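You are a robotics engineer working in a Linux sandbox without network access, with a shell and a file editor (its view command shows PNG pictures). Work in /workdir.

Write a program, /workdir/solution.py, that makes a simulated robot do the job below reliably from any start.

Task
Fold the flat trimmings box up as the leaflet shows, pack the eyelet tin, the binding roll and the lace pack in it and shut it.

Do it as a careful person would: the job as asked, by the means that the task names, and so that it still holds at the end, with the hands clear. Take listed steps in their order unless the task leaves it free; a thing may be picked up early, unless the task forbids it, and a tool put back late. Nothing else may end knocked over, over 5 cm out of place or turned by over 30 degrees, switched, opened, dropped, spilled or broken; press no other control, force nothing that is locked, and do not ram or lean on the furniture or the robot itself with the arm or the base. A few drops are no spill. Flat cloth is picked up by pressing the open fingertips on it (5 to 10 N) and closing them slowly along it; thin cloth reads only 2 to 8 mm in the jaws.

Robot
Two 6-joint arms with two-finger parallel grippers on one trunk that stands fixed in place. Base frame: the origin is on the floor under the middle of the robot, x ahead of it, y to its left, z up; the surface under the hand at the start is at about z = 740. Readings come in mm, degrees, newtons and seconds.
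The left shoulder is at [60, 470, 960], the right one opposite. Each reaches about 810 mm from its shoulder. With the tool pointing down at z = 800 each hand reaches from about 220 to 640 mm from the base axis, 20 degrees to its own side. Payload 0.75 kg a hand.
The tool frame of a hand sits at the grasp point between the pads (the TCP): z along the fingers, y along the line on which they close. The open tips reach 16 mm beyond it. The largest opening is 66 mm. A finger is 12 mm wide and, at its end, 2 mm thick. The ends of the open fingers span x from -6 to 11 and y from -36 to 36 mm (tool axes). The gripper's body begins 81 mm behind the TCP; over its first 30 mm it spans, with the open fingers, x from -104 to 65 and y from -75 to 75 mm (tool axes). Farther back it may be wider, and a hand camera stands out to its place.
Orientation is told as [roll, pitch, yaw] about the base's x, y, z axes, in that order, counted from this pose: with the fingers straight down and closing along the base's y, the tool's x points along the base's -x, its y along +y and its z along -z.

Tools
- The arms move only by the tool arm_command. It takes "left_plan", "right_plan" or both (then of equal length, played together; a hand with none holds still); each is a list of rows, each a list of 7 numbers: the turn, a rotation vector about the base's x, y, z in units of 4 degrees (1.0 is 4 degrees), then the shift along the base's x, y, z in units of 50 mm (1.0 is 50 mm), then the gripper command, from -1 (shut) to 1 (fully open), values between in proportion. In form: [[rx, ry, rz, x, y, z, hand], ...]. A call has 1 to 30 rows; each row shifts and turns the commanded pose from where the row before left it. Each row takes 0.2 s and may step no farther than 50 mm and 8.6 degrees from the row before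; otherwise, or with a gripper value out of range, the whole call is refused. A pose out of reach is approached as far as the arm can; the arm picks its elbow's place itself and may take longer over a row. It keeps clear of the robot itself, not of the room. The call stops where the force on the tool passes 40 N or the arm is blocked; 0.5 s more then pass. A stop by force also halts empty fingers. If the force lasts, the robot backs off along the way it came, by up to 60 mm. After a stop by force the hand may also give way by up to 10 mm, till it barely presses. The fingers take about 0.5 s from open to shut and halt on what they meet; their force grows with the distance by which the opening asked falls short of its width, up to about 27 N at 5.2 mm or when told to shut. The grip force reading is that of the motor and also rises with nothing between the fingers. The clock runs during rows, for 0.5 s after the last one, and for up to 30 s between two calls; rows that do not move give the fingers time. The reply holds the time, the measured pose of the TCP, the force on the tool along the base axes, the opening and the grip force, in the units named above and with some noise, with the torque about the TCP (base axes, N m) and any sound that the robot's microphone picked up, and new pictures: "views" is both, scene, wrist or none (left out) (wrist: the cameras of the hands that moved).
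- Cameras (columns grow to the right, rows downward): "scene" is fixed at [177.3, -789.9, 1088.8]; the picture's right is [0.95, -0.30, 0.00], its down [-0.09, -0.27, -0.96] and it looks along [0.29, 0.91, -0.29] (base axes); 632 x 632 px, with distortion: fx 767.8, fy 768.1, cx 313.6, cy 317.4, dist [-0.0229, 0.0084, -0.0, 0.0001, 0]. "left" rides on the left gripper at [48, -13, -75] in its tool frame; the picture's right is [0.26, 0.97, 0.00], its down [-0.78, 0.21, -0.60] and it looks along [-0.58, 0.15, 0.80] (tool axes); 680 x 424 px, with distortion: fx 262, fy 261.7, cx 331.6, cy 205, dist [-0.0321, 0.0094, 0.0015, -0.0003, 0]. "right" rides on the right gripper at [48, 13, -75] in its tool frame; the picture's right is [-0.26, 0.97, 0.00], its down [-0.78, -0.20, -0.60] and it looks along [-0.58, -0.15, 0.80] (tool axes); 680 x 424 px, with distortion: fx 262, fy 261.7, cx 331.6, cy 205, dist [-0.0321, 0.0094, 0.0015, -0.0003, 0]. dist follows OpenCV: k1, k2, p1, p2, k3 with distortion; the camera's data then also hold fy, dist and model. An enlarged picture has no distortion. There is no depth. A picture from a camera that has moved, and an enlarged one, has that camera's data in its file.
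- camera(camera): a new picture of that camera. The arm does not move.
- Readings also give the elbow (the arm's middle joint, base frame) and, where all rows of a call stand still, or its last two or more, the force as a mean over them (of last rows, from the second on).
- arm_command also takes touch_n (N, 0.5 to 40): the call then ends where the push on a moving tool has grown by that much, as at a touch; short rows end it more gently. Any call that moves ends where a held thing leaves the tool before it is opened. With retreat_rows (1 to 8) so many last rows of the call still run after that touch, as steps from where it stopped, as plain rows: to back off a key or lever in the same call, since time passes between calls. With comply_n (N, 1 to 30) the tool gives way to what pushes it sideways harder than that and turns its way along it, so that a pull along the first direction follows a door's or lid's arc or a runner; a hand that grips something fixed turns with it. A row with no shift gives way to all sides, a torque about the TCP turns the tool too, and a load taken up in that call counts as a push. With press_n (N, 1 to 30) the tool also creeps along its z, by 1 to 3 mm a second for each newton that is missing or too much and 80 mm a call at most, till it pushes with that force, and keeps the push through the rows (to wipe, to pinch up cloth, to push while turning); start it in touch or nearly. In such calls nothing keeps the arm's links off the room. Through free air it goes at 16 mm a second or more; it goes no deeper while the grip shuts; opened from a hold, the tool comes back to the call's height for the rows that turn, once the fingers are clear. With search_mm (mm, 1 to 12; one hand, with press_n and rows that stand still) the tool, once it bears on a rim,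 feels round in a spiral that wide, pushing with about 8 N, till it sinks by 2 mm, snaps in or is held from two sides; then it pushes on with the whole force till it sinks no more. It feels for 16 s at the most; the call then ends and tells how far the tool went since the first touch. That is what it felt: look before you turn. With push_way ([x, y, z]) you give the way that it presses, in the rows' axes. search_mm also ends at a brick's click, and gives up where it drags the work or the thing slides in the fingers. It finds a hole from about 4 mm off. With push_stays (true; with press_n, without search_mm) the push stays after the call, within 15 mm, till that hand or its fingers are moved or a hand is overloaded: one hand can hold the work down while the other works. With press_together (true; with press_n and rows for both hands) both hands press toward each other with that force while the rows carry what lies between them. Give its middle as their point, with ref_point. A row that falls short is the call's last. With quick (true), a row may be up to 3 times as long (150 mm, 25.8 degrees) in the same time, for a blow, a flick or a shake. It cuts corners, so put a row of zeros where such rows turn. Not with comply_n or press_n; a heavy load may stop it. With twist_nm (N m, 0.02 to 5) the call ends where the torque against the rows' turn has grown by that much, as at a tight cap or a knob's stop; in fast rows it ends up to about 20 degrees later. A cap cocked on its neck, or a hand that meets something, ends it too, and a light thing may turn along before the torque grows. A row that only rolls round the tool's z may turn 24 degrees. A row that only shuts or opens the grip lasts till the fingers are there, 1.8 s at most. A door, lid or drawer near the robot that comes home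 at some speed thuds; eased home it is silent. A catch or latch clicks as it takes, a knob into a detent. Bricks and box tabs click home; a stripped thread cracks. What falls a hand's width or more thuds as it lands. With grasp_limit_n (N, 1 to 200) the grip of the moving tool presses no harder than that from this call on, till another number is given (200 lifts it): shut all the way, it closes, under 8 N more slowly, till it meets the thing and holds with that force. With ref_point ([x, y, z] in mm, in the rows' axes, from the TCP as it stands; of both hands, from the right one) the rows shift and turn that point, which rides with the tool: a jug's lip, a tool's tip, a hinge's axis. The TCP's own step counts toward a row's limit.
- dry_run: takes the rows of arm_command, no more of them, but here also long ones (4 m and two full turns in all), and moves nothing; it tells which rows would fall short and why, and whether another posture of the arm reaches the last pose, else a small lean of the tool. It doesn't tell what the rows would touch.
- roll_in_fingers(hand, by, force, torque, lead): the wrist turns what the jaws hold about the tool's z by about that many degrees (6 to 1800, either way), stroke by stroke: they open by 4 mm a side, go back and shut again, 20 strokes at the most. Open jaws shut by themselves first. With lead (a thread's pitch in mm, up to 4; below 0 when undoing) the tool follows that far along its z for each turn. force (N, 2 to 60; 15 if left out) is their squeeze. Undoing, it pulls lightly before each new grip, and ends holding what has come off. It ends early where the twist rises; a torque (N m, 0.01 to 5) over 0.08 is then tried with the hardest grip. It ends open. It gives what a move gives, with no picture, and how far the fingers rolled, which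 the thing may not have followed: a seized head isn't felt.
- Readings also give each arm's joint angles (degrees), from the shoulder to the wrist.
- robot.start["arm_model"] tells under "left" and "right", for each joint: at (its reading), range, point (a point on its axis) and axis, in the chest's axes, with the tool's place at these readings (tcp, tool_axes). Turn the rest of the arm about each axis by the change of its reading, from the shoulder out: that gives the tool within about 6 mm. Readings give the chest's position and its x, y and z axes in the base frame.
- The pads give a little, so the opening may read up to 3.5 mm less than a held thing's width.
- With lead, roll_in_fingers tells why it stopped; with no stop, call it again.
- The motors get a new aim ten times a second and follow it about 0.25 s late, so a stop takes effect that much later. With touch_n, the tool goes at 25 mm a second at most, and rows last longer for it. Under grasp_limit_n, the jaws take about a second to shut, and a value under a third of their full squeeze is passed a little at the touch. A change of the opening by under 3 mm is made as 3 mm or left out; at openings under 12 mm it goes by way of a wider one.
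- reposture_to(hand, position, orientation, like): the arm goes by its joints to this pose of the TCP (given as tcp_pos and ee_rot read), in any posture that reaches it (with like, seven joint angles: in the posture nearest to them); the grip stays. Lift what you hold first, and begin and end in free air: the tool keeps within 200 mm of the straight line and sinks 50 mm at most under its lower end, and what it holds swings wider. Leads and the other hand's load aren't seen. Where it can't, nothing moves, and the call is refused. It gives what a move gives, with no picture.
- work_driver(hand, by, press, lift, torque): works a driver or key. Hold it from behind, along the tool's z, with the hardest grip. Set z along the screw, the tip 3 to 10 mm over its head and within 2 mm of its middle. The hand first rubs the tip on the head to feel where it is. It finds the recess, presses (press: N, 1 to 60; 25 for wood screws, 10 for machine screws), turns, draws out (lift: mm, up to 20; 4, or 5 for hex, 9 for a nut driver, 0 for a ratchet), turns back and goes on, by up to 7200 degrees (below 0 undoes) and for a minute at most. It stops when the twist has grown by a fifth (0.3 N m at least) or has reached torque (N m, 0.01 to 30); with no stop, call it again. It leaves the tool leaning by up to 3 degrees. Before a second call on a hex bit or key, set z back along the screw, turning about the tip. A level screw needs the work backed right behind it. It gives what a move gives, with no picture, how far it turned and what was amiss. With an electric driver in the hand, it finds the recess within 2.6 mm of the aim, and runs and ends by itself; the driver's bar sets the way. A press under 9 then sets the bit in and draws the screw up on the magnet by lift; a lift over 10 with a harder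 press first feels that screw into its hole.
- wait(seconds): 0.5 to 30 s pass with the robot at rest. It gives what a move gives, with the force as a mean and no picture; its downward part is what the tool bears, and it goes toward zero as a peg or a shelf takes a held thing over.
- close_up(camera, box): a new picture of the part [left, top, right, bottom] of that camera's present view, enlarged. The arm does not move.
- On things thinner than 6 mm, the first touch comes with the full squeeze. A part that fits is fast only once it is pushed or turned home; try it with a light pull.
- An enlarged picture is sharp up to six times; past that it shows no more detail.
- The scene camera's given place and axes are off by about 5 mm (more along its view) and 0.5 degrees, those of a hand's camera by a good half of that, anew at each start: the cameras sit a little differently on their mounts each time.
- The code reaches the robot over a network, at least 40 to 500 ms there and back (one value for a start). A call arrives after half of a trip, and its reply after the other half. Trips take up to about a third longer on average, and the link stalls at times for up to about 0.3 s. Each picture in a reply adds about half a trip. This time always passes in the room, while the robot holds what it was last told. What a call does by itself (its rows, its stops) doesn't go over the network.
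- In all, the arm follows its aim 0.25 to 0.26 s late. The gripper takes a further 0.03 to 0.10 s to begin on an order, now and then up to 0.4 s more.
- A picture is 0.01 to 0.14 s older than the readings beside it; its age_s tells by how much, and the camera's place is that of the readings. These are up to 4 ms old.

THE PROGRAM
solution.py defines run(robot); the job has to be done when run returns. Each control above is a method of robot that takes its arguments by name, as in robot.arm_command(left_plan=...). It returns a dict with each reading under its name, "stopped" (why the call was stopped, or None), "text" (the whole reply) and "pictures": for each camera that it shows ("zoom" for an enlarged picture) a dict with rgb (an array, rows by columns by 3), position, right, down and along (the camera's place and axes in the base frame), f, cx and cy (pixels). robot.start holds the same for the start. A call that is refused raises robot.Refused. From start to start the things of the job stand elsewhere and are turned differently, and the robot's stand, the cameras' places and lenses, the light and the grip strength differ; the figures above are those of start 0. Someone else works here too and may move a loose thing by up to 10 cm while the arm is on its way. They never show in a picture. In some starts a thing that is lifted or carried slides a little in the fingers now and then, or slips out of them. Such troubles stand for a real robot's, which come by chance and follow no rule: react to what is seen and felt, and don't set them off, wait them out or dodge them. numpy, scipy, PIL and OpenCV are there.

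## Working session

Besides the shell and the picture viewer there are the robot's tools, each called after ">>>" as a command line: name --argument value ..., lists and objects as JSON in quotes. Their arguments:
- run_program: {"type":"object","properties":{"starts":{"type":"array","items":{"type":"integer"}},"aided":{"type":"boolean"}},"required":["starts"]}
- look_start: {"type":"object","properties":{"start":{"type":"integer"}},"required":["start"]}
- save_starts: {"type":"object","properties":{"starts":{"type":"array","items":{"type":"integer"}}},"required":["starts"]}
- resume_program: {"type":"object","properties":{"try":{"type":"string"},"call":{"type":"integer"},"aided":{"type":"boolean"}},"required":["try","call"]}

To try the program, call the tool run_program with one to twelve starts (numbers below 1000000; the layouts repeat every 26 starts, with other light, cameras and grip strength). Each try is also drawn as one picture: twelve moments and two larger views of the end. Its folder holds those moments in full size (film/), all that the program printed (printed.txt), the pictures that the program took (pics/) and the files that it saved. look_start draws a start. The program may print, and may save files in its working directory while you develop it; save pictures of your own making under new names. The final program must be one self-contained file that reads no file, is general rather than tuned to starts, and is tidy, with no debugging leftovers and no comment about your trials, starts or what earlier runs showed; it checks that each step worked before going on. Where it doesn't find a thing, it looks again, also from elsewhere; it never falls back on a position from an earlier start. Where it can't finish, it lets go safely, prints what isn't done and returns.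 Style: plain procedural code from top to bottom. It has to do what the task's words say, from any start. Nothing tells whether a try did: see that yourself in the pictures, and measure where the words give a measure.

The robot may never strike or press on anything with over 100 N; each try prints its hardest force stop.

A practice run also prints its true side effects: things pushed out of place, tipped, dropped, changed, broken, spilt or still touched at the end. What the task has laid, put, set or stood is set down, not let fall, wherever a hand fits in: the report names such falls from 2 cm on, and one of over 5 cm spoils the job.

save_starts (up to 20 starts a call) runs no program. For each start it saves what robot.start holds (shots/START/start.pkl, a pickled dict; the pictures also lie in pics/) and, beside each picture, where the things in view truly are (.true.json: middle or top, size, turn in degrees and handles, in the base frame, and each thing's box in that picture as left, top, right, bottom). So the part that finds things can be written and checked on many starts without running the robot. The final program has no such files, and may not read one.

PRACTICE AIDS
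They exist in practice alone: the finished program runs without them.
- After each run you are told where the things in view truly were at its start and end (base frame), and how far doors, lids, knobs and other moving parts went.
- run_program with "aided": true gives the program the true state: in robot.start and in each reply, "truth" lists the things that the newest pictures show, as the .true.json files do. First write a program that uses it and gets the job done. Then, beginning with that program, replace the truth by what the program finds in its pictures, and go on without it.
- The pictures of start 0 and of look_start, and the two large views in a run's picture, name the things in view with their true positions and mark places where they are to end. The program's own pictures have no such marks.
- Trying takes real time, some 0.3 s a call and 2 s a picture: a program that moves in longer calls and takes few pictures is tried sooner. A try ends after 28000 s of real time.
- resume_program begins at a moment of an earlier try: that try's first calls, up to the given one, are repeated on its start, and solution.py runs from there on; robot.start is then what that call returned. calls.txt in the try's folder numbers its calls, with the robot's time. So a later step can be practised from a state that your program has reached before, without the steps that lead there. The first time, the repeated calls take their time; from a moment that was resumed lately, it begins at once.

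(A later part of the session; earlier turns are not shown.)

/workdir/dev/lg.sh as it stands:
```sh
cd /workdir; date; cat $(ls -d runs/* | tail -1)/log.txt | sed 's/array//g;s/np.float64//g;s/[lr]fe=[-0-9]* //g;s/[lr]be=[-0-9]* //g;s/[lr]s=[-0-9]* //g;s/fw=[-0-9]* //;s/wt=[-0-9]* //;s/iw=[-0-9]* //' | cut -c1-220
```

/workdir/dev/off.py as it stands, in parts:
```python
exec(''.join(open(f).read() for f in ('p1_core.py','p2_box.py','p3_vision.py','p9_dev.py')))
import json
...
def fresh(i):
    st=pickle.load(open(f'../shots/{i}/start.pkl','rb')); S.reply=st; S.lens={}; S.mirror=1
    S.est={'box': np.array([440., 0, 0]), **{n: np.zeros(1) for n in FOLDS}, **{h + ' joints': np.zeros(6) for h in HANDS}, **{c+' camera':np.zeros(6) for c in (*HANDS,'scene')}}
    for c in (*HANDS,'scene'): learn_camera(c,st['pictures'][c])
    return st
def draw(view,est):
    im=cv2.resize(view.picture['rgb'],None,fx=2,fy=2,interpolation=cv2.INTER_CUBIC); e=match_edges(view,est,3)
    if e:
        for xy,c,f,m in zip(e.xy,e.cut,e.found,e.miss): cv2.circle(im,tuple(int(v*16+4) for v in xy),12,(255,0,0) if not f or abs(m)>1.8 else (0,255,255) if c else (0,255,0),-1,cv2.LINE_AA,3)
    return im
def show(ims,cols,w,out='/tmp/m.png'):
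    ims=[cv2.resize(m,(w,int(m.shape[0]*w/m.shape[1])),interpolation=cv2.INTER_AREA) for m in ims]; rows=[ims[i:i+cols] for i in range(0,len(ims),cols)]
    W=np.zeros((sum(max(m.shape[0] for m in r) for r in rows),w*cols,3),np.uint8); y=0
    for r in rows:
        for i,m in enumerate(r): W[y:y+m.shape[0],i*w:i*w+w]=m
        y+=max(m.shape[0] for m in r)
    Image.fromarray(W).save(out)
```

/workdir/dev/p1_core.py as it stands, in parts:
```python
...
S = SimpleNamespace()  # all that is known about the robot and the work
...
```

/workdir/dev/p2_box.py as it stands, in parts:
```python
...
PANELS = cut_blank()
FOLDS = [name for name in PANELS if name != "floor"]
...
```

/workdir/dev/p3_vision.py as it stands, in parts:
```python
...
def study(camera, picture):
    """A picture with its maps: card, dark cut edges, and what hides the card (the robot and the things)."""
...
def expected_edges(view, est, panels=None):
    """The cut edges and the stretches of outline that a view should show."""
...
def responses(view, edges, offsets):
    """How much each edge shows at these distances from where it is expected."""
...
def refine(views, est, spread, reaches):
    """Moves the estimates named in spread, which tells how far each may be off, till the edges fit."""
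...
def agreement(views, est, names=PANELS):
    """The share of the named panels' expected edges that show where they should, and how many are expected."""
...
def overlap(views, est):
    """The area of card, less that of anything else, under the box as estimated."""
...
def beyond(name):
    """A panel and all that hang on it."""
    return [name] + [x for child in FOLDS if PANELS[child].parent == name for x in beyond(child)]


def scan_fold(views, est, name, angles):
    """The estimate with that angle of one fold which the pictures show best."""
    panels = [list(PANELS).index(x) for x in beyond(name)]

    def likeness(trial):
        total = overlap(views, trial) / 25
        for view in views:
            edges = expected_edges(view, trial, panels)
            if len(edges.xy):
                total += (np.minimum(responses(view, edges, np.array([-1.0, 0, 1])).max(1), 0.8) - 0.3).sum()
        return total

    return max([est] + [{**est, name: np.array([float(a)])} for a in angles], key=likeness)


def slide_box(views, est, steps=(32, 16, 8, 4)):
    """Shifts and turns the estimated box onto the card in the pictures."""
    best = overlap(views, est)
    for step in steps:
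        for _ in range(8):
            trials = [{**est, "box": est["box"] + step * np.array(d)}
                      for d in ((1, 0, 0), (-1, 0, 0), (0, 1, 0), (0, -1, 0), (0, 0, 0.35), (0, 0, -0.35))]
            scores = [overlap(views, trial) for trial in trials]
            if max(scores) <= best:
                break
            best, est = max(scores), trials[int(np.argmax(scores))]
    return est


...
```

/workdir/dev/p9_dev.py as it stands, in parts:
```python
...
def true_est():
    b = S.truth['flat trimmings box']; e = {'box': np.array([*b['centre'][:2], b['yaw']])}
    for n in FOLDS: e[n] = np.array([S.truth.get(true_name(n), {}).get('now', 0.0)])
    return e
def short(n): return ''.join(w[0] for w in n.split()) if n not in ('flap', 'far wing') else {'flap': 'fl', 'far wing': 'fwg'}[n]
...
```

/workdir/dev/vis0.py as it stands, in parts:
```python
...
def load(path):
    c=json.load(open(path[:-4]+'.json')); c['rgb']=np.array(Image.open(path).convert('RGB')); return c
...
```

```bash
cd /workdir; grep -n "fold_side(" dev/e*.py | cut -c1-260; cat runs/050_start15/log.txt | sed 's/array//g;s/np.float64//g' | cut -c1-170;  for r in 067 068 069 070 ; do echo "## $r"; cat runs/${r}_start15/log.txt | sed 's/array//g;s/np.float64//g' | cut -c1-200 | head -40; done
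```

```text
dev/e21.py:4:    fold_side('left',1,(-10,-20))
dev/e30.py:3:    park('left'); fold_side('right',-1,(10,25)); park('right'); unhold('left'); look()
dev/e30.py:4:    fold_side('left',1,(-10,-20)); park('left'); unhold('right'); sh('sides')
24 start  [433   8 741  29   0]
choose (20, 1) 5.1
level 1.444184567659598 742.0736734107354 744.5455432690379
31 pressed r [-141.   -49.1    1.7] [-77.4 -47.6   4.2] err [-0.2 -0.8 -0.8] g 63.7 0.0  [433   8 741  29   0]
32 closed r [-135.6  -49.4    2.1] [-81.  -48.    4.5] err [-0.7 -1.2 -0.4] g 54.7 11.9  [433   8 741  29   0]
33 shut r [-135.6  -49.3    2. ] [-80.9 -48.1   4.5] err [-0.7 -1.2 -0.3] g 54.8 8.4  [433   8 741  29   0]
34 leaned r [-134.8  -49.2    8.7] [-80.5 -47.9   4.5] err [ 0.5 -0.5 -0.3] g 54.5 7.2  [433   8 741  29   0]
35 leaned r [-133.5  -49.1   13. ] [-80.1 -47.7   4.4] err [ 1.  -0.3 -0.6] g 54.1 7.2  [433   8 741  29   0]
36 leaned r [-131.7  -48.9   17.5] [-79.7 -47.5   4.5] err [ 1.4 -0.2 -0.6] g 53.6 7.7  [433   8 741  29   0]
37 leaned r [-129.7  -48.8   21.8] [-79.5 -47.4   4.6] err [ 1.6 -0.  -0.6] g 53.0 8.0  [433   8 741  29   0]
38 leaned r [-127.   -48.5   25.8] [-79.2 -47.    4.8] err [ 2.   0.3 -0.5] g 52.2 6.6  [433   8 741  29   0]
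39 leaned r [-124.   -48.3   29.4] [-78.7 -46.9   5. ] err [ 2.4  0.5 -0.5] g 51.5 6.3  [433   8 741  29   0]
51.5
choose (25, 30, -1) 6.9
67 ('top', (8.5)) r [-41.8 -34.3  32. ] [-70.3 -34.1  18.9] err [-0.8  0.3  1.1] g 31.4 1.3 lfe=-28 ls=146 lbe=-28 [432   8 741  29   0]
69 rest lfe=-13 ls=86 lbe=-13 [432   8 741  29   0]
choose (10, 1) 7.9
level 1.5579176446589766 740.3150603821193 742.5964497390444
79 pressed l [142.1  26.4   0.7] [79.  25.8  2.4] err [-0.1  0.6 -0.2] g 63.2 0.1 lfe=-13 ls=86 lbe=-13 [432   9 742  29   0]
80 closed l [132.5  26.    0.2] [79.  25.6  2.4] err [-3.5  0.3 -0.3] g 53.5 8.2 lfe=-13 ls=86 lbe=-13 [432   9 742  29   0]
81 shut l [132.5  26.    0.2] [79.  25.6  2.4] err [-3.5  0.3 -0.3] g 53.5 7.7 lfe=-13 ls=86 lbe=-13 [432   9 742  29   0]
82 leaned l [131.6  28.3   6.6] [78.5 27.4  2.7] err [-0.6  2.2 -0.1] g 53.2 7.2 lfe=-13 ls=86 lbe=-13 [432   9 742  29   0]
83 leaned l [130.9  28.2  11.2] [78.8 27.3  2.9] err [-0.5  2.1 -0. ] g 52.8 6.6 lfe=-13 ls=86 lbe=-13 [432   9 742  29   0]
84 leaned l [129.2  28.2  15.8] [78.6 27.2  3.1] err [-0.8  2.1  0.2] g 52.2 6.9 lfe=-13 ls=86 lbe=-13 [432   9 742  29   0]
85 leaned l [127.4  28.2  20.2] [78.5 27.3  3.4] err [-0.8  2.1  0.3] g 51.7 7.4 lfe=-13 ls=86 lbe=-13 [432   9 742  29   0]
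86 leaned l [125.3  28.   24.1] [78.5 27.   3.6] err [-0.8  1.9  0.4] g 51.1 6.4 lfe=-13 ls=86 lbe=-13 [432   9 742  29   0]
87 leaned l [122.7  27.9  27.4] [78.4 27.   3.4] err [-0.9  1.8  0. ] g 50.4 6.8 lfe=-13 ls=86 lbe=-13 [432   9 742  29   0]
50.4
choose (25, 30, 1) 4.7
115 ('top', (6.7)) l [70.6 16.2 23.4] [43.1 16.5 36.1] err [ 0.7 -1.5  5.3] g 30.2 0.0 rfe=-9 rbe=-9 rs=138 lfe=-12 ls=86 lbe=-12 [430   9 741  29   0]
117 rest rs=82 lfe=-12 ls=86 lbe=-12 [430   9 741  29   0]
120 sides rs=82 lfe=-12 ls=86 lbe=-12 [430   8 742  29   0]
## 067
165 ((4.8257826108905695), (140.85462679292908)) l [71.6 16.7 23.2] [44.7 16.5 35.7] err [7.1 0.1 5. ] g 29.6 0.1 rbe=-6 rs=138 lfe=-33 ls=93 lbe=-37 [429   9 741  30   0]
167 ((6.8257826108905695), (142.50793984235233)) l [71.  16.7 22.7] [43.9 16.5 35.1] err [6.4 0.1 4.4] g 29.8 0.0 rbe=-10 rs=139 lfe=-33 ls=93 lbe=-37 [429   9 741  30   0]
169 ((8.82578261089057), (144.6020898605014)) l [70.2 16.6 22. ] [42.9 16.8 34.3] err [5.5 0.2 3.7] g 30.0 0.0 rbe=-14 rs=141 lfe=-33 ls=93 lbe=-37 [429   9 741  30   0]
171 ((10.82578261089057), (146.7611549374782)) l [69.7 16.7 21.1] [42.2 16.8 33.4] err [4.9 0.2 2.8] g 30.1 0.3 rbe=-18 rs=143 lfe=-33 ls=93 lbe=-37 [429   9 741  30   0]
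173 ((12.82578261089057), (147.96590712764205)) l [69.1 16.7 20.7] [41.3 16.9 33.1] err [4.2 0.3 2.4] g 30.4 0.6 rbe=-22 rs=144 lfe=-33 ls=93 lbe=-37 [429   9 741  30   0]
175 ((14.82578261089057), (150.03276411932413)) l [68.4 16.8 19.9] [40.5 17.2 32.3] err [3.4 0.5 1.6] g 30.5 1.2 rfe=-28 rbe=-28 rs=147 lfe=-33 ls=93 lbe=-37 [429   9 741  30   0]
177 ((16.82578261089057), (152.23498099524352)) l [67.7 16.7 19.1] [39.8 17.1 31.5] err [2.7 0.4 0.8] g 30.5 1.0 rfe=-35 rbe=-35 rs=149 lfe=-33 ls=93 lbe=-37 [429   9 741  30   0]
179 ((18.82578261089057), (159.52112528005148)) l [66.4 16.6 16. ] [38.  17.3 28.4] err [ 0.3  1.  -2.2] g 31.0 1.9 rfe=-68 rbe=-68 rs=158 lfe=-33 ls=93 lbe=-37 [428   9 741  30   0]
182 rest rfe=-41 rbe=-41 rs=95 lfe=-33 ls=93 lbe=-37 [428   9 741  30   0]
choose (20, 15, 1) 6.7
201 ('top', (0.3)) l [-55.4  46.   14.3]  err [ 0.1  1.5 -0.7] g 0.0 15.8 rfe=-41 rbe=-41 rs=94 lfe=-33 ls=83 lbe=146 [428   8 741  31   0]
203 rest l [-71.1  98.2  53.8]  err [-0.2  1.3 -2.1] g 0.0 16.0 rfe=-41 rbe=-41 rs=94 lfe=-33 ls=81 lbe=85 [428   8 741  31   0]
choose (20, 15, 1) 14.7
223 ('top', (0.5)) l [56.5 43.3 14.2]  err [ 0.6 -0.3 -0.8] g 0.0 15.7 rfe=-41 rbe=154 rs=84 lfe=-33 ls=81 lbe=85 [428   8 741  30   0]
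225 rest l [70.1 98.  52.4]  err [-1.3  2.  -3.4] g 0.0 15.8 rfe=-41 rbe=90 rs=82 lfe=-33 ls=81 lbe=85 [428   8 741  30   0]
choose (25, -1) 11.6
237 grabbed l [88.7 38.6 21.9] [90.8 38.5 21.9] err [-1.2  0.3  1.9] g 2.1 20.2 rfe=-41 rbe=81 rs=90 lfe=-33 ls=81 lbe=85 [430   7 741  31   0]
choose (-35, 25, 1) 0.4
## 068
242 moved l [88.5 39.4 22.3] [90.5 39.4 22.3] err [-1.5 -1.8  2.3] g 2.0 20.2 rfe=-41 rbe=81 rs=90 lfe=-33 ls=81 lbe=85 [404 -17 742  29   0]
choose (-25, 15, -1) 5.2
262 ('top', (0.9)) r [ 62.5 -31.1  13.1]  err [-1.1 -0.  -1.9] g 0.0 15.5 rfe=-41 rbe=81 rs=90 lfe=-33 ls=81 lbe=85 [404 -17 742  29   0]
264 rest r [  34.8 -101.7   52.9]  err [-0.6  1.3 -1.5] g 0.0 15.9 rfe=-41 rbe=81 rs=90 lfe=-33 ls=81 lbe=85 [404 -17 742  29   0]
choose (15, 1) 18.4
273 grabbed l [-92.9  21.   17.3] [-94.9  21.   17.3] err [-0.8  0.6 -2.7] g 2.0 20.2 rfe=86 rbe=81 rs=90 lfe=-33 ls=90 lbe=85 [405 -15 742  31   0]
choose (-20, 25, 1) 3.5
STOP stopped in row 5 (right hand): the force on the tool passed its limit at 40 N (the readings are from after the stop) (hand on the other arm); the commanded pose is now the measured one
292 ('top', (0.5)) r [-65.3 -33.6  18.3]  err [-0.3  1.6  3.3] g 0.0 0.0 rfe=86 rbe=81 rs=90 lfe=-33 ls=91 lbe=85 [403 -10 743  32   1]
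294 rest r [ -33.5 -111.9   66.5]  err [ 6.9 -0.9 13.2] g 0.0 0.1 rfe=86 rbe=81 rs=90 lfe=-33 ls=91 lbe=85 [403 -10 743  32   1]
302 ears rfe=86 rbe=81 rs=90 lfe=-32 ls=92 lbe=85 [403 -10 742  32   0]
level 0.8439850194408645 742.448706109196 744.4012647067461
309 pressed r [  -0.6 -101.8    4.6] [  -2.8 -165.4    2.8] err [-1.1 -0.1 -0.2] g 63.7 0.4 rfe=86 rbe=81 rs=90 lfe=-32 ls=92 lbe=85 [403 -10 742  32   0]
310 closed r [  -0.7 -103.3    4.6] [  -2.4 -159.9    2.5] err [-1.   0.5 -0.2] g 56.6 12.9 rfe=86 rbe=81 rs=90 lfe=-32 ls=92 lbe=85 [403 -10 742  32   0]
311 shut r [  -0.8 -103.4    4.7] [  -2.3 -159.9    2.4] err [-1.   0.5 -0.2] g 56.6 8.4 rfe=86 rbe=81 rs=90 lfe=-32 ls=92 lbe=85 [403 -10 742  32   0]
312 leaned r [  -0.8 -103.3    4.6] [  -2.3 -159.2   10.2] err [-0.8  0.2 -0.7] g 56.2 7.9 rfe=86 rbe=81 rs=90 lfe=-32 ls=92 lbe=85 [403 -10 742  32   0]
313 leaned r [  -1.2 -102.7    4.8] [  -2.6 -156.7   17.3] err [-1.1  1.  -0.5] g 55.5 7.9 rfe=86 rbe=81 rs=90 lfe=-32 ls=92 lbe=85 [403 -10 742  32   0]
314 leaned r [  -1.  -102.3    4.4] [  -2.4 -153.9   22.9] err [-0.9  1.4 -1.1] g 54.8 7.9 rfe=86 rbe=81 rs=90 lfe=-32 ls=92 lbe=85 [403 -10 742  32   0]
315 leaned r [  -1.1 -102.1    4.3] [  -2.5 -150.6   28.2] err [-1.   1.5 -1.5] g 54.0 7.6 rfe=86 rbe=81 rs=90 lfe=-32 ls=92 lbe=85 [403 -10 742  32   0]
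316 leaned r [  -0.8 -102.     4.4] [  -2.1 -146.1   33.5] err [-0.6  1.8 -1.5] g 52.9 6.6 rfe=86 rbe=81 rs=90 lfe=-32 ls=92 lbe=85 [403 -10 742  32   0]
317 leaned r [  -1.6 -106.3    4.5] [  -2.2 -143.3   36.2] err [-1.1 -1.3 -2.4] g 48.7 6.7 rfe=86 rbe=81 rs=90 lfe=-32 ls=92 lbe=85 [403 -10 742  32   0]
48.7
320 sq rfe=86 rbe=81 rs=90 wt=14 lfe=-32 ls=92 lbe=85 [403 -11 742  32   0]
## 069
choose (0, 1) 11.0
333 grabbed l [-92.1  35.2  19.3] [-94.1  35.2  19.3] err [ 0.2  0.6 -0.7] g 2.0 20.0 rfe=86 rbe=81 rs=90 wt=14 lfe=-32 ls=90 lbe=85 [404  -8 742  33   0]
choose (-20, 35, -1) -0.4
stalled 108
352 ('top', (4.0)) r [-110.3  -66.    16.7]  err [-3.  -5.8  1.7] g 0.0 15.2 rfe=85 rbe=81 rs=90 wt=14 lfe=2 ls=89 lbe=84 [393  42 742  61   0]
354 rest r [ -34.1 -112.2   48.1]  err [ 1.3 -0.  -1.5] g 0.0 15.4 rfe=84 rbe=81 rs=90 wt=14 lfe=-9 ls=90 lbe=84 [404  -7 742  32   0]
361 ears rfe=84 rbe=81 rs=90 wt=14 lfe=-9 ls=90 lbe=84 [404  -7 742  33   0]
## 070
choose (0, 1) 11.2
315 grabbed l [-92.6  34.8  21.3] [-94.7  34.8  21.3] err [-1.3 -0.7  1.3] g 2.1 20.2 rfe=86 rbe=81 rs=90 lfe=-32 ls=91 lbe=85 [404 -10 742  32   0]
choose (-20, 35, -1) 0.1
335 ('top', (0.0)) r [-64.2 -29.2  15. ]  err [ 0.1  0.5 -0. ] g 0.0 0.1 rfe=86 rbe=81 rs=90 lfe=152 ls=90 lbe=85 [404 -10 742  33   0]
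337 rest r [ -38.3 -109.5   48.7]  err [ 0.5  0.6 -1. ] g 0.0 0.0 rfe=86 rbe=81 rs=90 lfe=89 ls=90 lbe=85 [404 -10 742  33   0]
344 ears rfe=86 rbe=81 rs=90 lfe=89 ls=90 lbe=85 [404 -10 742  33   0]
level 1.163780502746894 742.5455575768362 744.8339053526081
351 pressed r [  -2.2 -102.8    4.6] [  -4.3 -166.7    2.3] err [-2.2 -0.1 -0.7] g 64.0 0.5 rfe=86 rbe=81 rs=90 lfe=89 ls=90 lbe=85 [404 -10 742  33   0]
352 closed r [  -2.6 -103.7    4.4] [  -4.2 -159.9    2. ] err [-2.3  1.5 -0.8] g 56.3 11.9 rfe=86 rbe=81 rs=90 lfe=89 ls=90 lbe=85 [404 -10 742  33   0]
353 shut r [  -2.5 -103.7    4.4] [  -4.1 -160.     2. ] err [-2.3  1.5 -0.9] g 56.4 8.5 rfe=86 rbe=81 rs=90 lfe=89 ls=90 lbe=85 [404 -10 742  33   0]
354 leaned r [  -2.6 -103.     4.6] [  -4.1 -158.7   10.3] err [-0.8  0.8 -0.4] g 56.0 7.8 rfe=86 rbe=81 rs=90 lfe=89 ls=90 lbe=85 [404 -10 742  33   0]
355 leaned r [  -2.6 -102.6    4.6] [  -4.1 -156.4   17.2] err [-0.8  1.4 -0.3] g 55.3 8.0 rfe=86 rbe=81 rs=90 lfe=89 ls=90 lbe=85 [404 -10 742  33   0]
356 leaned r [  -2.6 -102.5    4.7] [  -4.  -154.1   22.9] err [-0.8  1.4 -0.6] g 54.7 5.6 rfe=86 rbe=81 rs=90 lfe=89 ls=90 lbe=85 [404 -10 742  33   0]
357 leaned r [  -2.6 -102.4    4.4] [  -3.9 -150.4   28.6] err [-0.8  1.7 -0.9] g 53.8 8.0 rfe=86 rbe=81 rs=90 lfe=89 ls=90 lbe=85 [404 -10 742  33   0]
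358 leaned r [  -2.7 -102.2    4.4] [  -3.9 -146.2   33.3] err [-0.8  1.8 -1.2] g 52.6 7.3 rfe=86 rbe=81 rs=90 lfe=89 ls=90 lbe=85 [404 -10 742  33   0]
359 leaned r [  -3.1 -109.5    4.5] [  -3.5 -144.4   34.9] err [-0.8 -3.3 -2.7] g 46.2 5.9 rfe=86 rbe=81 rs=90 lfe=89 ls=90 lbe=85 [404 -10 742  33   0]
46.2
362 sq rfe=86 rbe=81 rs=90 wt=14 lfe=79 ls=90 lbe=85 [400 -13 742  34   0]
```

```bash
cd /workdir; for r in 071 072 073 074 076 077 ; do echo "## $r"; cat runs/${r}_start15/log.txt | sed 's/array//g;s/np.float64//g;s/[lr]fe=[-0-9]* //g;s/[lr]be=[-0-9]* //g;s/[lr]s=[-0-9]* //g' | cut -c1-190 | grep -v leaned | head -34; done
```

```text
## 071
level 1.0938368022828588 742.4766504799912 744.7986328546705
351 pressed r [  11.9 -101.6    4.8] [   9.5 -165.6    2.7] err [-1.9 -0.2 -0.4] g 64.0 0.1 [404 -10 742  33   0]
352 closed r [  11.5 -104.2    4.4] [   9.9 -159.6    1.9] err [-1.9  0.1 -0.9] g 55.5 10.1 [404 -10 742  33   0]
353 shut r [  11.4 -104.3    4.4] [   9.8 -159.7    2. ] err [-2.  -0.  -0.8] g 55.5 7.7 [404 -10 742  33   0]
49.0
362 sq wt=13 [403 -11 742  32   0]
369 ((0, 13, 0), ([-0. ,  0.4,  0.8]), ([ 8.8, -4.2, -8.2])) r [   1.4 -162.6    2.1]  err [ 0.4 -3.3 -1.9] g 0.0 15.7 wt=13 [403 -10 741  32   0]
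371 ((0, 29, 2), ([-0. ,  1.1,  2. ]), ([ 10.4,  -4.7, -10.7])) r [   0.5 -158.    11.2]  err [-0.4 -5.2 -3.1] g 0.0 15.6 fw=3 wt=16 iw=2 [403 -10 741  32   0]
373 ((0, 45, 4), ([-0. ,  2.5,  2.2]), ([ 9.1, -6.9, -8.8])) r [  -1.2 -153.7   21.7]  err [  0.6 -11.5  -0.6] g 0.0 15.6 fw=5 wt=23 iw=5 [403 -10 741  33   0]
375 ((8, 54, 5), ([-0.1,  3.7,  1.5]), ([ 7.5, -8.2, -7.3])) r [   0.8 -140.2   38.4]  err [ 2.5 -9.1  1.6] g 0.0 15.8 fw=10 wt=37 iw=12 [403 -10 741  33   0]
377 ((15, 62, 6), ([-0.1,  3.8,  0.8]), ([11.8, -7.2, -6.7])) r [   1.  -121.4   48.6]  err [ 2.8 -1.3  1.7] g 0.0 15.7 fw=17 wt=54 iw=12 [403 -10 741  33   0]
379 ((30, 64, 6), ([-0.1,  3.3, -0.1]), ([12.7, -5.5, -6. ])) r [   0.5 -101.5   61.3] [   0.5 -105.7   57.6] err [2.3 4.1 2.4] g 5.6 0.0 fw=36 wt=57 iw=11 [403 -10 741  33   0]
381 ((45, 65, 6), ([-0. ,  2.7, -0.5]), ([10.9, -3.9, -5.9])) r [ -1.6 -84.1  67.1] [ -1.5 -90.9  61.4] err [0.2 5.2 1.1] g 8.9 0.0 fw=54 wt=56 iw=9 [403 -10 741  33   0]
383 ((55, 68, 7), ([-0. ,  2. , -1.1]), ([ 9.4, -3.1, -3.6])) r [ -1.7 -70.1  69.4] [ -1.5 -85.5  56.8] err [0.2 5.7 1.7] g 19.9 0.0 fw=67 wt=54 iw=8 [403 -10 741  33   0]
385 ((65, 70, 8), ([-0. ,  1.4, -1. ]), ([-7.7, -2.7,  9. ])) r [ -2.4 -59.2  66.5] [ -2.5 -82.9  47.7] err [-0.1  4.6  0. ] g 30.2 1.0 fw=74 wt=60 iw=9 [403  -9 741  33   0]
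387 ((68, 84, 9), ([-0. ,  0.7, -0.9]), ([-0.9, -1.4,  6.8])) r [ -2.6 -49.   58.2] [ -2.4 -81.   34.4] err [-0.2  5.4 -0.1] g 39.9 0.9 fw=78 wt=74 iw=9 [403  -9 741  33   0]
389 ((72, 98, 10), ([-0. ,  0.3, -0.9]), ([-5.8, -1. ,  7.3])) r [ -2.3 -44.8  48.4] [ -2.5 -84.4  20.5] err [-0.1  3.9  0.3] g 48.4 1.1 fw=79 wt=90 iw=9 [403  -9 741  33   0]
391 ((80, 93, 10), ([-0. ,  0.3, -0.2]), ([-1.2, -1.2,  6.5])) r [ -2.2 -42.9  46. ] [ -2.3 -82.4  18.4] err [ 0.1 -0.6 -1.8] g 48.1 0.4 fw=82 wt=92 iw=9 [403  -9 741  33   0]
393 ((88, 88, 10), ([-0. ,  0.6,  0.2]), ([-7.1, -2.1,  4.3])) r [ -2.  -39.5  45.1] [ -2.5 -76.6  19.1] err [ 0.  -2.5 -1. ] g 45.3 0.0 fw=86 wt=90 iw=8 [403  -9 741  33   0]
395 ((88, 90, 22), ([-0. ,  0.4, -0.8]), ([ 2.6, -1.1, -4. ])) r [ -0.8 -34.7  40.7] [ -0.7 -73.9  17.9] err [1.5 1.9 2.4] g 45.4 0.8 fw=91 wt=93 iw=8 [403  -9 741  33   0]
397 ((89, 92, 35), ([-0. ,  0.3, -2.1]), ([-1.6, -1.2,  1.4])) r [  0.1 -37.8  33.6] [ -0.1 -78.3  14.4] err [2.3 1.1 3.1] g 44.8 0.8 fw=90 wt=98 iw=17 [403  -9 741  33   0]
399 ((89, 92, 44), ([ 0. , -0.1, -4.4]), ([-0.4,  0.3,  1.8])) r [  0.4 -37.2  31.2] [  0.7 -77.7  18.3] err [2.8 4.  5.9] g 42.5 0.6 fw=91 wt=98 iw=21 [403  -9 741  33   0]
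401 ((89, 92, 52), ([ 0. , -0.6, -3.7]), ([-5.2,  0.1,  6.6])) r [ -1.5 -40.   19.2] [ -1.8 -81.9  11.3] err [ 0.7  3.  -1.6] g 42.6 1.4 fw=91 wt=98 iw=42 [403  -9 741  33   0]
403 ((89, 92, 57), ([ 0. , -1.1, -2.1]), ([-8.5, -2.1,  6.8])) r [ -2.2 -40.3  13. ] [ -2.4 -82.6   9.1] err [-0.   3.7 -3.6] g 42.5 0.8 fw=91 wt=98 iw=49 [403  -9 741  33   0]
405 ((89, 92, 62), ([ 0. , -1.6, -0.8]), ([-9.2, -1.5,  4.6])) r [ -2.2 -42.5   9.5] [ -2.2 -85.2   9.2] err [ 0.1  2.9 -3. ] g 42.7 1.6 fw=90 wt=98 iw=54 [403  -9 741  33   0]
407 ((89, 92, 62), ([ 0., -2.,  1.]), ([13.9,  8.2, -6.4])) r [ -3.9 -42.4   8.3] [ -3.8 -85.3   8.2] err [-1.6  2.9 -4.1] g 42.9 2.1 fw=90 wt=98 iw=55 [403  -9 741  33   0]
409 centred r [ -3.  -39.3  10.5] [ -2.4 -81.9  10.5] err [-0.5  6.8  1.5] g 42.6 0.4 fw=89 wt=97 iw=51 [403  -9 741  33   0]
411 pinched r [ -2.5 -49.7  10.9] [ -2.4 -70.7  10.7] err [-0.2  7.1  1.8] g 21.0 20.0 fw=88 wt=85 iw=79 [403  -9 741  33   0]
413 light r [ -2.1 -52.6  10.9] [ -2.  -71.   10.8] err [0.2 5.6 1.8] g 18.4 5.7 fw=88 wt=80 iw=86 [403  -9 741  33   0]
415 open r [ -2.9 -47.7   8.4] [ -2.5 -78.5   8.4] err [-0.5  4.2 -0.6] g 30.8 0.8 fw=88 wt=82 iw=78 [403  -9 741  33   0]
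417 released r [ -2.7 -47.   65.5] [ -2.8 -77.8  65.6] err [-0.   0.7 -2.9] g 30.8 0.2 fw=52 wt=58 iw=44 [403  -9 741  33   0]
## 072
412 pinched r [ -2.  -55.5  10.8] [ -2.  -70.5  10.7] err [0.2 4.3 1.7] g 15.0 20.2 fw=89 wt=74 iw=97 [403  -9 741  33   0]
414 pinched r [ -1.5 -61.9  10.5] [ -1.5 -70.3  10.5] err [0.8 1.3 1.5] g 8.4 19.8 fw=90 wt=71 iw=109 [403  -9 741  33   0]
416 pinched r [ -1.4 -61.9  10.5] [ -1.4 -70.3  10.5] err [0.9 1.3 1.5] g 8.4 19.4 fw=90 wt=72 iw=108 [403  -9 741  33   0]
418 pinched r [ -1.9 -61.3  10.4] [ -1.9 -69.7  10.4] err [1.2 1.3 1.4] g 8.4 19.5 fw=90 wt=72 iw=108 [404  -9 741  33   0]
time_s: 686.0
left_tcp_pos: [385.6, 29.7, 760.7]
left_ee_rot: [-20.2, 1.9, 38.3]
left_wrist_force: [0.1, -0.4, 19.6]
left_mean force: [0.81, -1.64, 19.46]
left_torque: [-0.09, -0.02, -0.04]
left_finger_gap: 0.0
left_gripper_force: 15.6
left_joint angles: [53.0, 42.8, 0.0, 86.9, 2.7, 30.1, 89.4]
left_elbow: [208.9, 272.0, 1140.0]
right_tcp_pos: [435.2, -67.2, 765.3]
right_ee_rot: [-2.5, -25.1, 37.3]
right_wrist_force: [-2.6, -2.9, 9.7]
right_mean force: [-3.09, -2.81, 11.37]
right_torque: [0.15, -0.11, -0.04]
right_finger_gap: 8.4
right_gripper_force: 19.5
right_joint angles: [49.8, 41.7, 0.0, 89.6, -18.0, 25.8, 27.7]
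right_elbow: [217.1, -282.9, 1144.0]
right joints allow a turn about the tool's z of: [150.0, -200.0]
chest position: [-0.5, -0.1, 959.9]
chest axes: [[1.0, 0.0, 0.0005], [0.0, 1.0, 0.0001], [-0.0005, -0.0001, 1.0]]
stops so far: 1, the hardest at 40 N
420 again r [ -4.4 -61.3   5.1] [ -4.4 -69.7   5.2] err [-1.4  1.3 -3.8] g 8.4 20.0 fw=90 wt=78 iw=103 [404  -9 741  33   0]
422 again r [ -2.5 -61.3   6.5] [ -2.4 -69.7   6.5] err [ 0.6  1.3 -2.5] g 8.4 20.1 fw=90 wt=79 iw=101 [404  -9 742  33   0]
SOUND heard: click, click
424 again r [ -2.8 -61.8   7.1] [ -2.8 -70.2   7.1] err [-0.6  1.4 -1.9] g 8.4 20.1 fw=90 wt=80 iw=100 [403  -9 741  33   0]
426 light r [ -3.3 -61.4   7.4] [ -3.3 -70.5   7.4] err [-1.1  1.4 -1.6] g 9.1 4.9 fw=90 wt=80 iw=100 [403  -9 742  33   0]
428 open r [ -2.9 -52.2   7.6] [ -2.7 -82.3   7.7] err [-0.6  0.1 -1.3] g 30.1 0.1 fw=89 wt=80 iw=99 [403  -9 741  33   0]
430 released r [ -3.3 -52.6  65.4] [ -3.3 -82.7  65.4] err [-0.5 -0.4 -2.3] g 30.1 0.0 fw=89 wt=80 iw=99 [403  -9 741  33   0]
## 073
435 top r [  0.4 -66.7  45.8]  err [ 0.4 -1.  -0.2] g 0.0 15.3 fw=89 wt=88 iw=92 [403  -9 741  33   0]
437 rest fw=89 wt=88 iw=91 [403  -9 741  33   0]
choose (20, 1) 19.2
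453 moved fw=89 wt=88 iw=92 [531 -83 742  30   0]
squeeze by left 7.5 10 1
level 1.9889531880125664 740.553769697293 742.8767595436808
460 pressed l [-77.1 181.4   2.9] [-130.6  182.3    0.5] err [-0.2  0.4 -0.3] g 53.5 0.8 fw=89 wt=88 iw=92 [531 -83 742  30   0]
461 closed l [-77.1 181.4   2.9] [-122.3  182.2    0.7] err [ 2.5  0.4 -0.2] g 45.3 12.2 fw=89 wt=88 iw=92 [531 -83 742  30   0]
462 shut l [-77.3 181.5   2.9] [-122.5  182.3    0.7] err [ 2.3  0.5 -0.2] g 45.3 7.9 fw=89 wt=88 iw=92 [531 -83 742  30   0]
41.2
472 squeezed fw=89 wt=88 iw=92 llw=19 [531 -82 742  30   0]
crank 6.833333333333333 0 35 1
478 glide r [-139.1  180.3    6.4] [-109.7  180.2   18.2] err [-0.6  1.2 -1.1] g 31.7 0.0 fw=89 wt=88 iw=92 llw=19 [531 -82 742  30   0]
479 glide r [-135.   179.8    7.3] [-105.6  180.    19.1] err [-0.5  0.8  0.5] g 31.7 0.1 fw=89 wt=88 iw=92 llw=19 [531 -82 742  30   0]
480 glide r [-130.7  177.4    5.9] [-101.4  177.3   17.9] err [-0.2 -1.8 -0.2] g 31.7 0.1 fw=89 wt=88 iw=92 llw=19 [531 -82 742  30   0]
481 glide r [-124.2  179.     5.5] [-94.8 179.   17.5] err [ 0.3 -0.1 -0.5] g 31.7 0.2 fw=89 wt=88 iw=92 llw=19 [531 -82 742  30   0]
482 glide r [-118.   179.6    6.1] [-90.8 179.5  16.5] err [-0.6  0.4 -0.8] g 29.1 0.8 fw=89 wt=88 iw=92 llw=19 [531 -82 742  30   0]
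484 (8, (1.6)) r [-117.2  180.7    6. ] [-89.9 180.7  16.8] err [-1.6  0.7 -1.7] g 29.4 0.8 fw=89 wt=88 iw=92 llw=20 [531 -83 742  30   0]
486 (18, (2.4)) r [-115.4  180.6   10.9] [-88.3 180.4  21.6] err [-1.1  0.5 -1.6] g 29.1 1.1 fw=89 wt=88 iw=92 llw=28 [531 -83 742  30   0]
488 (30, (2.8)) r [-112.   180.3   16.6] [-84.1 180.4  27.5] err [ 0.2  0.3 -0.9] g 29.9 2.3 fw=89 wt=88 iw=92 llw=38 [531 -83 742  30   0]
490 (45, (3.1)) r [-107.1  180.6   21.8] [-79.  180.4  32.9] err [-0.1  0.5 -0. ] g 30.2 2.6 fw=89 wt=88 iw=92 llw=51 [531 -83 742  30   0]
492 (60, (2.6)) r [-98.5 180.6  27.8] [-70.7 180.3  38.9] err [2.3 0.5 3.5] g 29.9 2.1 fw=89 wt=88 iw=92 llw=68 [531 -83 742  30   0]
494 (75, (2.8)) r [-95.3 181.   28.4] [-67.3 180.7  39.5] err [-0.3  0.8  2. ] g 30.1 2.3 fw=89 wt=88 iw=92 llw=74 [531 -83 742  30   0]
496 (90, (2.8)) r [-87.4 181.1  29.1] [-59.8 180.8  40.2] err [1.  1.  2.4] g 29.8 1.7 fw=89 wt=88 iw=92 llw=92 [531 -83 742  30   0]
498 (105, (3.0)) r [-81.1 181.2  28.4] [-53.6 181.   39.4] err [0.6 1.1 1.2] g 29.6 1.8 fw=89 wt=88 iw=92 llw=106 [531 -83 742  30   0]
500 (117, (3.0)) r [-75.7 181.3  26.8] [-48.3 181.   37.7] err [1.  1.2 0.5] g 29.5 1.6 fw=89 wt=88 iw=92 llw=119 [531 -83 742  30   0]
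502 (129, (3.0)) r [-71.5 181.4  24. ] [-44.3 181.4  34.8] err [ 0.4  1.4 -0.3] g 29.3 1.4 fw=89 wt=88 iw=92 llw=131 [531 -83 742  30   0]
504 (141, (2.3)) r [-67.1 181.4  20.1] [-39.7 181.3  30.9] err [ 1.   1.4 -1.2] g 29.4 1.1 fw=89 wt=88 iw=92 llw=144 [531 -83 742  30   0]
506 (153, (2.2)) r [-64.9 181.5  16.6] [-37.8 181.4  27.3] err [-0.1  1.5 -0.9] g 29.1 1.3 fw=89 wt=88 iw=92 llw=153 [531 -83 742  30   0]
508 (159, (2.1)) r [-63.7 181.5  14.8] [-36.8 181.3  25.5] err [-0.2  1.4 -0.5] g 29.0 0.6 fw=89 wt=88 iw=92 llw=159 [531 -83 742  30   0]
510 (163, (1.8)) r [-63.  181.4  12.9] [-35.9 181.3  23.6] err [-0.1  1.3 -0.9] g 29.1 0.3 fw=89 wt=88 iw=92 llw=163 [531 -83 742  30   0]
512 (163, (1.4)) r [-63.  181.4  12.7] [-36.  181.2  23.4] err [-0.1  1.3 -1.1] g 29.1 0.0 fw=89 wt=88 iw=92 llw=163 [531 -83 742  30   0]
514 ('top', (1.4)) r [-63.3 181.4  13.3] [-36.2 181.2  24. ] err [-0.3  1.3 -0.5] g 29.1 0.3 fw=89 wt=88 iw=92 llw=162 [531 -83 742  30   0]
520 rest fw=89 wt=88 iw=92 llw=96 [531 -83 742  30   0]
## 074
squeeze by left 7.5 10 1
level 2.742431673587869 739.8359268287892 742.6856428045764
527 pressed l [128.3 196.6  -0.1] [ 75.1 195.9   2.3] err [ 0.2  0.3 -0.3] g 53.2 0.0 fw=89 wt=88 iw=92 llw=96 [531 -83 742  30   0]
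528 closed l [122.  196.4  -0.3] [ 78.  196.    2.2] err [-0.1  0.2 -0.6] g 44.1 8.6 fw=89 wt=88 iw=92 llw=96 [531 -83 742  30   0]
529 shut l [122.  196.3  -0.3] [ 78.  196.1   2.2] err [-0.1  0.2 -0.6] g 44.0 9.4 fw=89 wt=88 iw=92 llw=96 [531 -83 742  30   0]
0.0
539 squeezed rlw=5 fw=89 wt=88 iw=92 llw=96 [534 -77 742  29   0]
crank 7.166666666666667 0 25 1
566 ('top', (0.0)) l [ 54.3 193.   12.8] [ 26.5 192.4  24.1] err [-1.  -0.2 -1. ] g 30.0 0.0 rlw=6 fw=89 wt=88 iw=92 llw=96 [534 -78 742  29   0]
572 rest rlw=6 fw=89 wt=88 iw=92 llw=96 [534 -78 742  29   0]
squeeze by left 1.5776298282025607 30 -1
level 1.131142258183778 742.6194914670785 744.1416922851977
579 pressed l [ 18.5 231.    4.3] [ 16.8 284.7   2.3] err [-0.6  0.8 -0.3] g 53.8 1.4 rlw=6 fw=89 wt=88 iw=92 llw=96 [534 -78 742  29   0]
580 closed l [ 17.7 233.5   4.5] [ 16.5 275.9   2.4] err [-1.2 -0.9 -0.1] g 42.4 8.2 rlw=6 fw=89 wt=88 iw=92 llw=96 [534 -78 742  29   0]
581 shut l [ 17.6 233.7   4.4] [ 16.5 275.9   2.3] err [-1.2 -0.9 -0.2] g 42.2 7.6 rlw=6 fw=89 wt=88 iw=92 llw=96 [534 -78 742  29   0]
0.0
591 squeezed rlw=6 fw=89 wt=88 iw=92 llw=96 [520 -62 742  29   0]
crank 7.666666666666667 -90 10 1
615 ('top', (0.0)) l [ 25.6 185.   36.4] [ 25.2 212.7  25. ] err [ 0.7 -2.8  0.3] g 30.0 0.1 rlw=6 fw=89 wt=88 iw=92 llw=96 [519 -68 742  28   0]
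622 rest rlw=6 fw=89 wt=88 iw=92 llw=96 [519 -68 742  28   0]
choose (20, 1) 15.8
634 moved rlw=6 fw=89 wt=87 iw=92 llw=96 [424 -24 742  31   0]
## 076
530 shut l [121.6 195.5  -0. ] [ 78.  195.3   2.4] err [ 0.2  0.3 -0.3] g 43.7 11.1 fw=89 wt=88 iw=92 llw=96 [531 -82 742  30   0]
## 077
squeeze by left 7.5 10 1
level 2.4174238697484114 740.0798905860132 742.4584190543189
527 pressed l [128.6 198.9   0.1] [ 79.5 198.    2. ] err [-0.1  1.1 -0.4] g 49.1 0.0 fw=89 wt=88 iw=92 llw=96 [531 -83 742  30   0]
528 closed l [121.2 198.6  -0.1] [ 79.4 197.9   2.1] err [-2.4  0.9 -0.5] g 41.9 13.1 fw=89 wt=88 iw=92 llw=96 [531 -83 742  30   0]
529 shut l [121.2 198.5  -0.3] [ 79.5 197.9   2. ] err [-2.4  0.9 -0.6] g 41.8 13.8 fw=89 wt=88 iw=92 llw=96 [531 -83 742  30   0]
32.5
539 squeezed rlw=14 fw=89 wt=88 iw=92 llw=96 [530 -80 742  31   0]
crank 7.166666666666667 0 25 1
566 ('top', (1.9)) l [ 62.7 189.6  14. ] [ 34.9 190.4  25.2] err [-4.4 -1.9  0.1] g 30.0 0.0 rlw=159 fw=89 wt=88 iw=92 llw=96 [530 -81 742  31   0]
572 rest rlw=94 fw=89 wt=88 iw=92 llw=96 [530 -80 742  31   0]
squeeze by left 1.0610733220099746 30 -1
level 1.1323978257925358 742.5993560718786 744.1919524323679
578 pressed l [ 19.5 235.    4. ] [ 17.4 283.9   2.1] err [-1.   0.3 -0.6] g 49.0 1.1 rlw=94 fw=89 wt=88 iw=92 llw=96 [530 -80 742  31   0]
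579 closed l [ 19.  237.1   4.4] [ 17.6 275.5   2.4] err [-1.1 -1.4 -0.3] g 38.5 8.1 rlw=94 fw=89 wt=88 iw=92 llw=96 [530 -80 742  31   0]
580 shut l [ 19.1 237.3   4.3] [ 17.7 275.5   2.3] err [-1.1 -1.3 -0.3] g 38.2 11.0 rlw=94 fw=89 wt=88 iw=92 llw=96 [530 -80 742  31   0]
STOP stopped in row 2 (left hand): the force on the tool passed its limit at 40 N (the readings are from after the stop); the commanded pose is now the measured one
35.2
592 squeezed rlw=94 fw=89 wt=88 iw=92 lf=17 llw=96 [529 -80 742  31   0]
crank 7.666666666666667 -90 10 1
618 ('top', (0.3)) l [ 19.5 203.6  36.3] [ 18.9 231.1  25.2] err [ 0.2 -0.9  0.4] g 29.7 0.2 rlw=94 fw=89 wt=88 iw=92 lf=112 llw=96 [528 -82 742  30   0]
625 rest rlw=94 fw=89 wt=88 iw=92 lf=64 llw=96 [528 -82 742  31   0]
choose (20, 1) 15.4
635 moved rlw=94 fw=89 wt=87 iw=92 lf=64 llw=96 [421 -26 742  30   0]
```

```bash
cd /workdir/dev; python3 - <<'E'
s=open('p3_vision.py').read()
old=s[s.index("def scan_fold"):s.index("def slide_box")]
new='''def likeliest(views, trials, name):
    """That one of the trial estimates whose named panel, with all that hang on it, the pictures show best."""
    panels = [list(PANELS).index(x) for x in beyond(name)]

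    def likeness(trial):
        total = overlap(views, trial) / 25
        for view in views:
            edges = expected_edges(view, trial, panels)
            if len(edges.xy):
                total += (np.minimum(responses(view, edges, np.array([-1.0, 0, 1])).max(1), 0.8) - 0.3).sum()
        return total

    return max(trials, key=likeness)


def folded(est, angles):
    return {**est, **{name: np.array([float(a)]) for name, a in angles.items()}}


'''
s=s.replace(old,new)
s+='''

def fit_box(views, est, folds, guesses=()):
    """Fits the box's place and its free folds; the named folds may stand at any angle, or as in one of the guesses."""
    if guesses:
        est = likeliest(views, [est] + [folded(est, guess) for guess in guesses], "floor")
    for rough in (True, False):
        for name in folds:
            angles = range(-48 if "ear" in name else 0, 115, 6) if rough else est[name][0] + np.arange(-24, 25, 4)
            est = likeliest(views, [est] + [folded(est, {name: a}) for a in angles], name)
        if rough:
            est = slide_box(views, est)
        spread = {name: 8 if name in folds else 4 for name in FOLDS if name not in S.fixed}
        est = refine(views, est, {"box": [10, 10, 4], **spread}, (10, 6, 4) if rough else (4, 3, 3))
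    return est
'''
open('p3_vision.py','w').write(s)
E
cat > t15.py <<'E'
exec(open('off.py').read())
np.set_printoptions(precision=1)
rng=np.random.default_rng(0)
def fmt(e,t): return ' '.join('%s=%.0f/%.0f'%(short(n),e[n][0],t[n][0]) for n in FOLDS if abs(t[n][0])>1 or abs(e[n][0])>2)
ims=[]
for run,tests in (('085',[('far side','far front ear','far back ear'),('near front ear',),('near back ear',),('wall top',)]),('086',[('back wall','lid'),('far wing',),('near wing',),('flap',)])):
    st=fresh(15); shots,S.truth=pickle.load(open(f'../runs/{run}_start15/shots.pkl','rb')); cal=pickle.load(open('/tmp/est15.pkl','rb'))
    T={**cal,**true_est()}; S.est=T; S.fixed=set()
    views=[study(s['camera'],s) for s in shots]; views=[views[0],views[2],views[4]]
    for folds in tests:
        t=time.time(); e0={**T,'box':T['box']+rng.normal(size=3)*[12,12,4]}
        for n in folds: e0[n]=np.array([0. if T[n][0]>30 else 20.])
        e=fit_box(views,e0,folds)
        print(folds,round(time.time()-t,1),e0['box']-T['box'],e['box']-T['box'],fmt(e,T),agreement(views,e),agreement(views,e,folds),agreement(views,e0,folds))
    ims+=[draw(v,e) for v in views]
show(ims,3,660)
E
python3 t15.py
```

```text
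('far side', 'far front ear', 'far back ear') 1.8 [ 1.5 -1.6  2.6] [ 0.1  4.7 -0.2] ns=90/90 nbe=86/85 nfe=88/89 fs=90/90 fbe=82/81 ffe=84/86 fwg=2/0 (np.float64(0.9387978142076503), 912) (np.float64(0.926829268292683), 243) (np.float64(0.01893939393939394), 261)
('near front ear',) 0.8 [ 1.3 -6.4  1.4] [ 0.2  4.7 -0.2] ns=90/90 nbe=86/85 nfe=88/89 fs=90/90 fbe=82/81 ffe=84/86 fwg=2/0 (np.float64(0.9398907103825137), 912) (np.float64(0.7142857142857143), 53) (np.float64(0.016129032258064516), 59)
('near back ear',) 0.8 [15.6 11.4 -2.8] [ 0.1  4.8 -0.3] ns=90/90 nbe=25/85 nfe=87/89 fs=90/90 fbe=82/81 ffe=84/86 (np.float64(0.8990011098779135), 898) (np.float64(0.2), 57) (np.float64(0.014705882352941176), 65)
('wall top',) 0.8 [-15.2  -7.5   0.2] [ 0.2  4.7 -0.2] fw=2/0 ns=90/90 nbe=86/85 nfe=88/89 fs=90/90 fbe=82/81 ffe=84/86 fwg=2/0 (np.float64(0.9387978142076503), 912) (np.float64(0.5714285714285714), 4) (np.float64(0.0), 4)
('back wall', 'lid') 1.3 [-27.9  -2.6  -5. ] [0.5 3.5 0.2] fw=89/89 wt=78/87 iw=92/92 bw=39/40 l=2/0 fl=57/59 ns=90/90 nbe=86/86 nfe=90/90 nw=95/96 fs=88/89 fbe=89/90 ffe=89/90 fwg=92/94 (np.float64(0.8064516129032258), 958) (np.float64(0.4036697247706422), 106) (np.float64(0.0), 57)
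('far wing',) 0.8 [-8.8 -6.5 -1.3] [0.5 3.5 0.2] fw=89/89 wt=78/87 iw=92/92 bw=39/40 fl=57/59 ns=90/90 nbe=86/86 nfe=90/90 nw=95/96 fs=88/89 fbe=89/90 ffe=89/90 fwg=92/94 (np.float64(0.8058151609553479), 960) (np.float64(0.7746478873239436), 68) (np.float64(0.0547945205479452), 70)
('near wing',) 0.8 [ 4.9 12.5 -0.5] [0.5 3.5 0.2] fw=89/89 wt=78/87 iw=92/92 bw=39/40 fl=57/59 ns=90/90 nbe=86/86 nfe=90/90 nw=95/96 fs=88/89 fbe=89/90 ffe=89/90 fwg=93/94 (np.float64(0.8056133056133056), 959) (np.float64(0.42857142857142855), 39) (np.float64(0.15517241379310345), 55)
('flap',) 0.8 [16.4 -8.   1.4] [0.6 3.6 0.1] fw=89/89 wt=78/87 iw=92/92 bw=39/40 fl=37/59 ns=90/90 nbe=86/86 nfe=90/90 nw=95/96 fs=88/89 fbe=89/90 ffe=89/90 fwg=93/94 (np.float64(0.7225738396624473), 945) (np.float64(0.2631578947368421), 149) (np.float64(0.0390625), 125)
```

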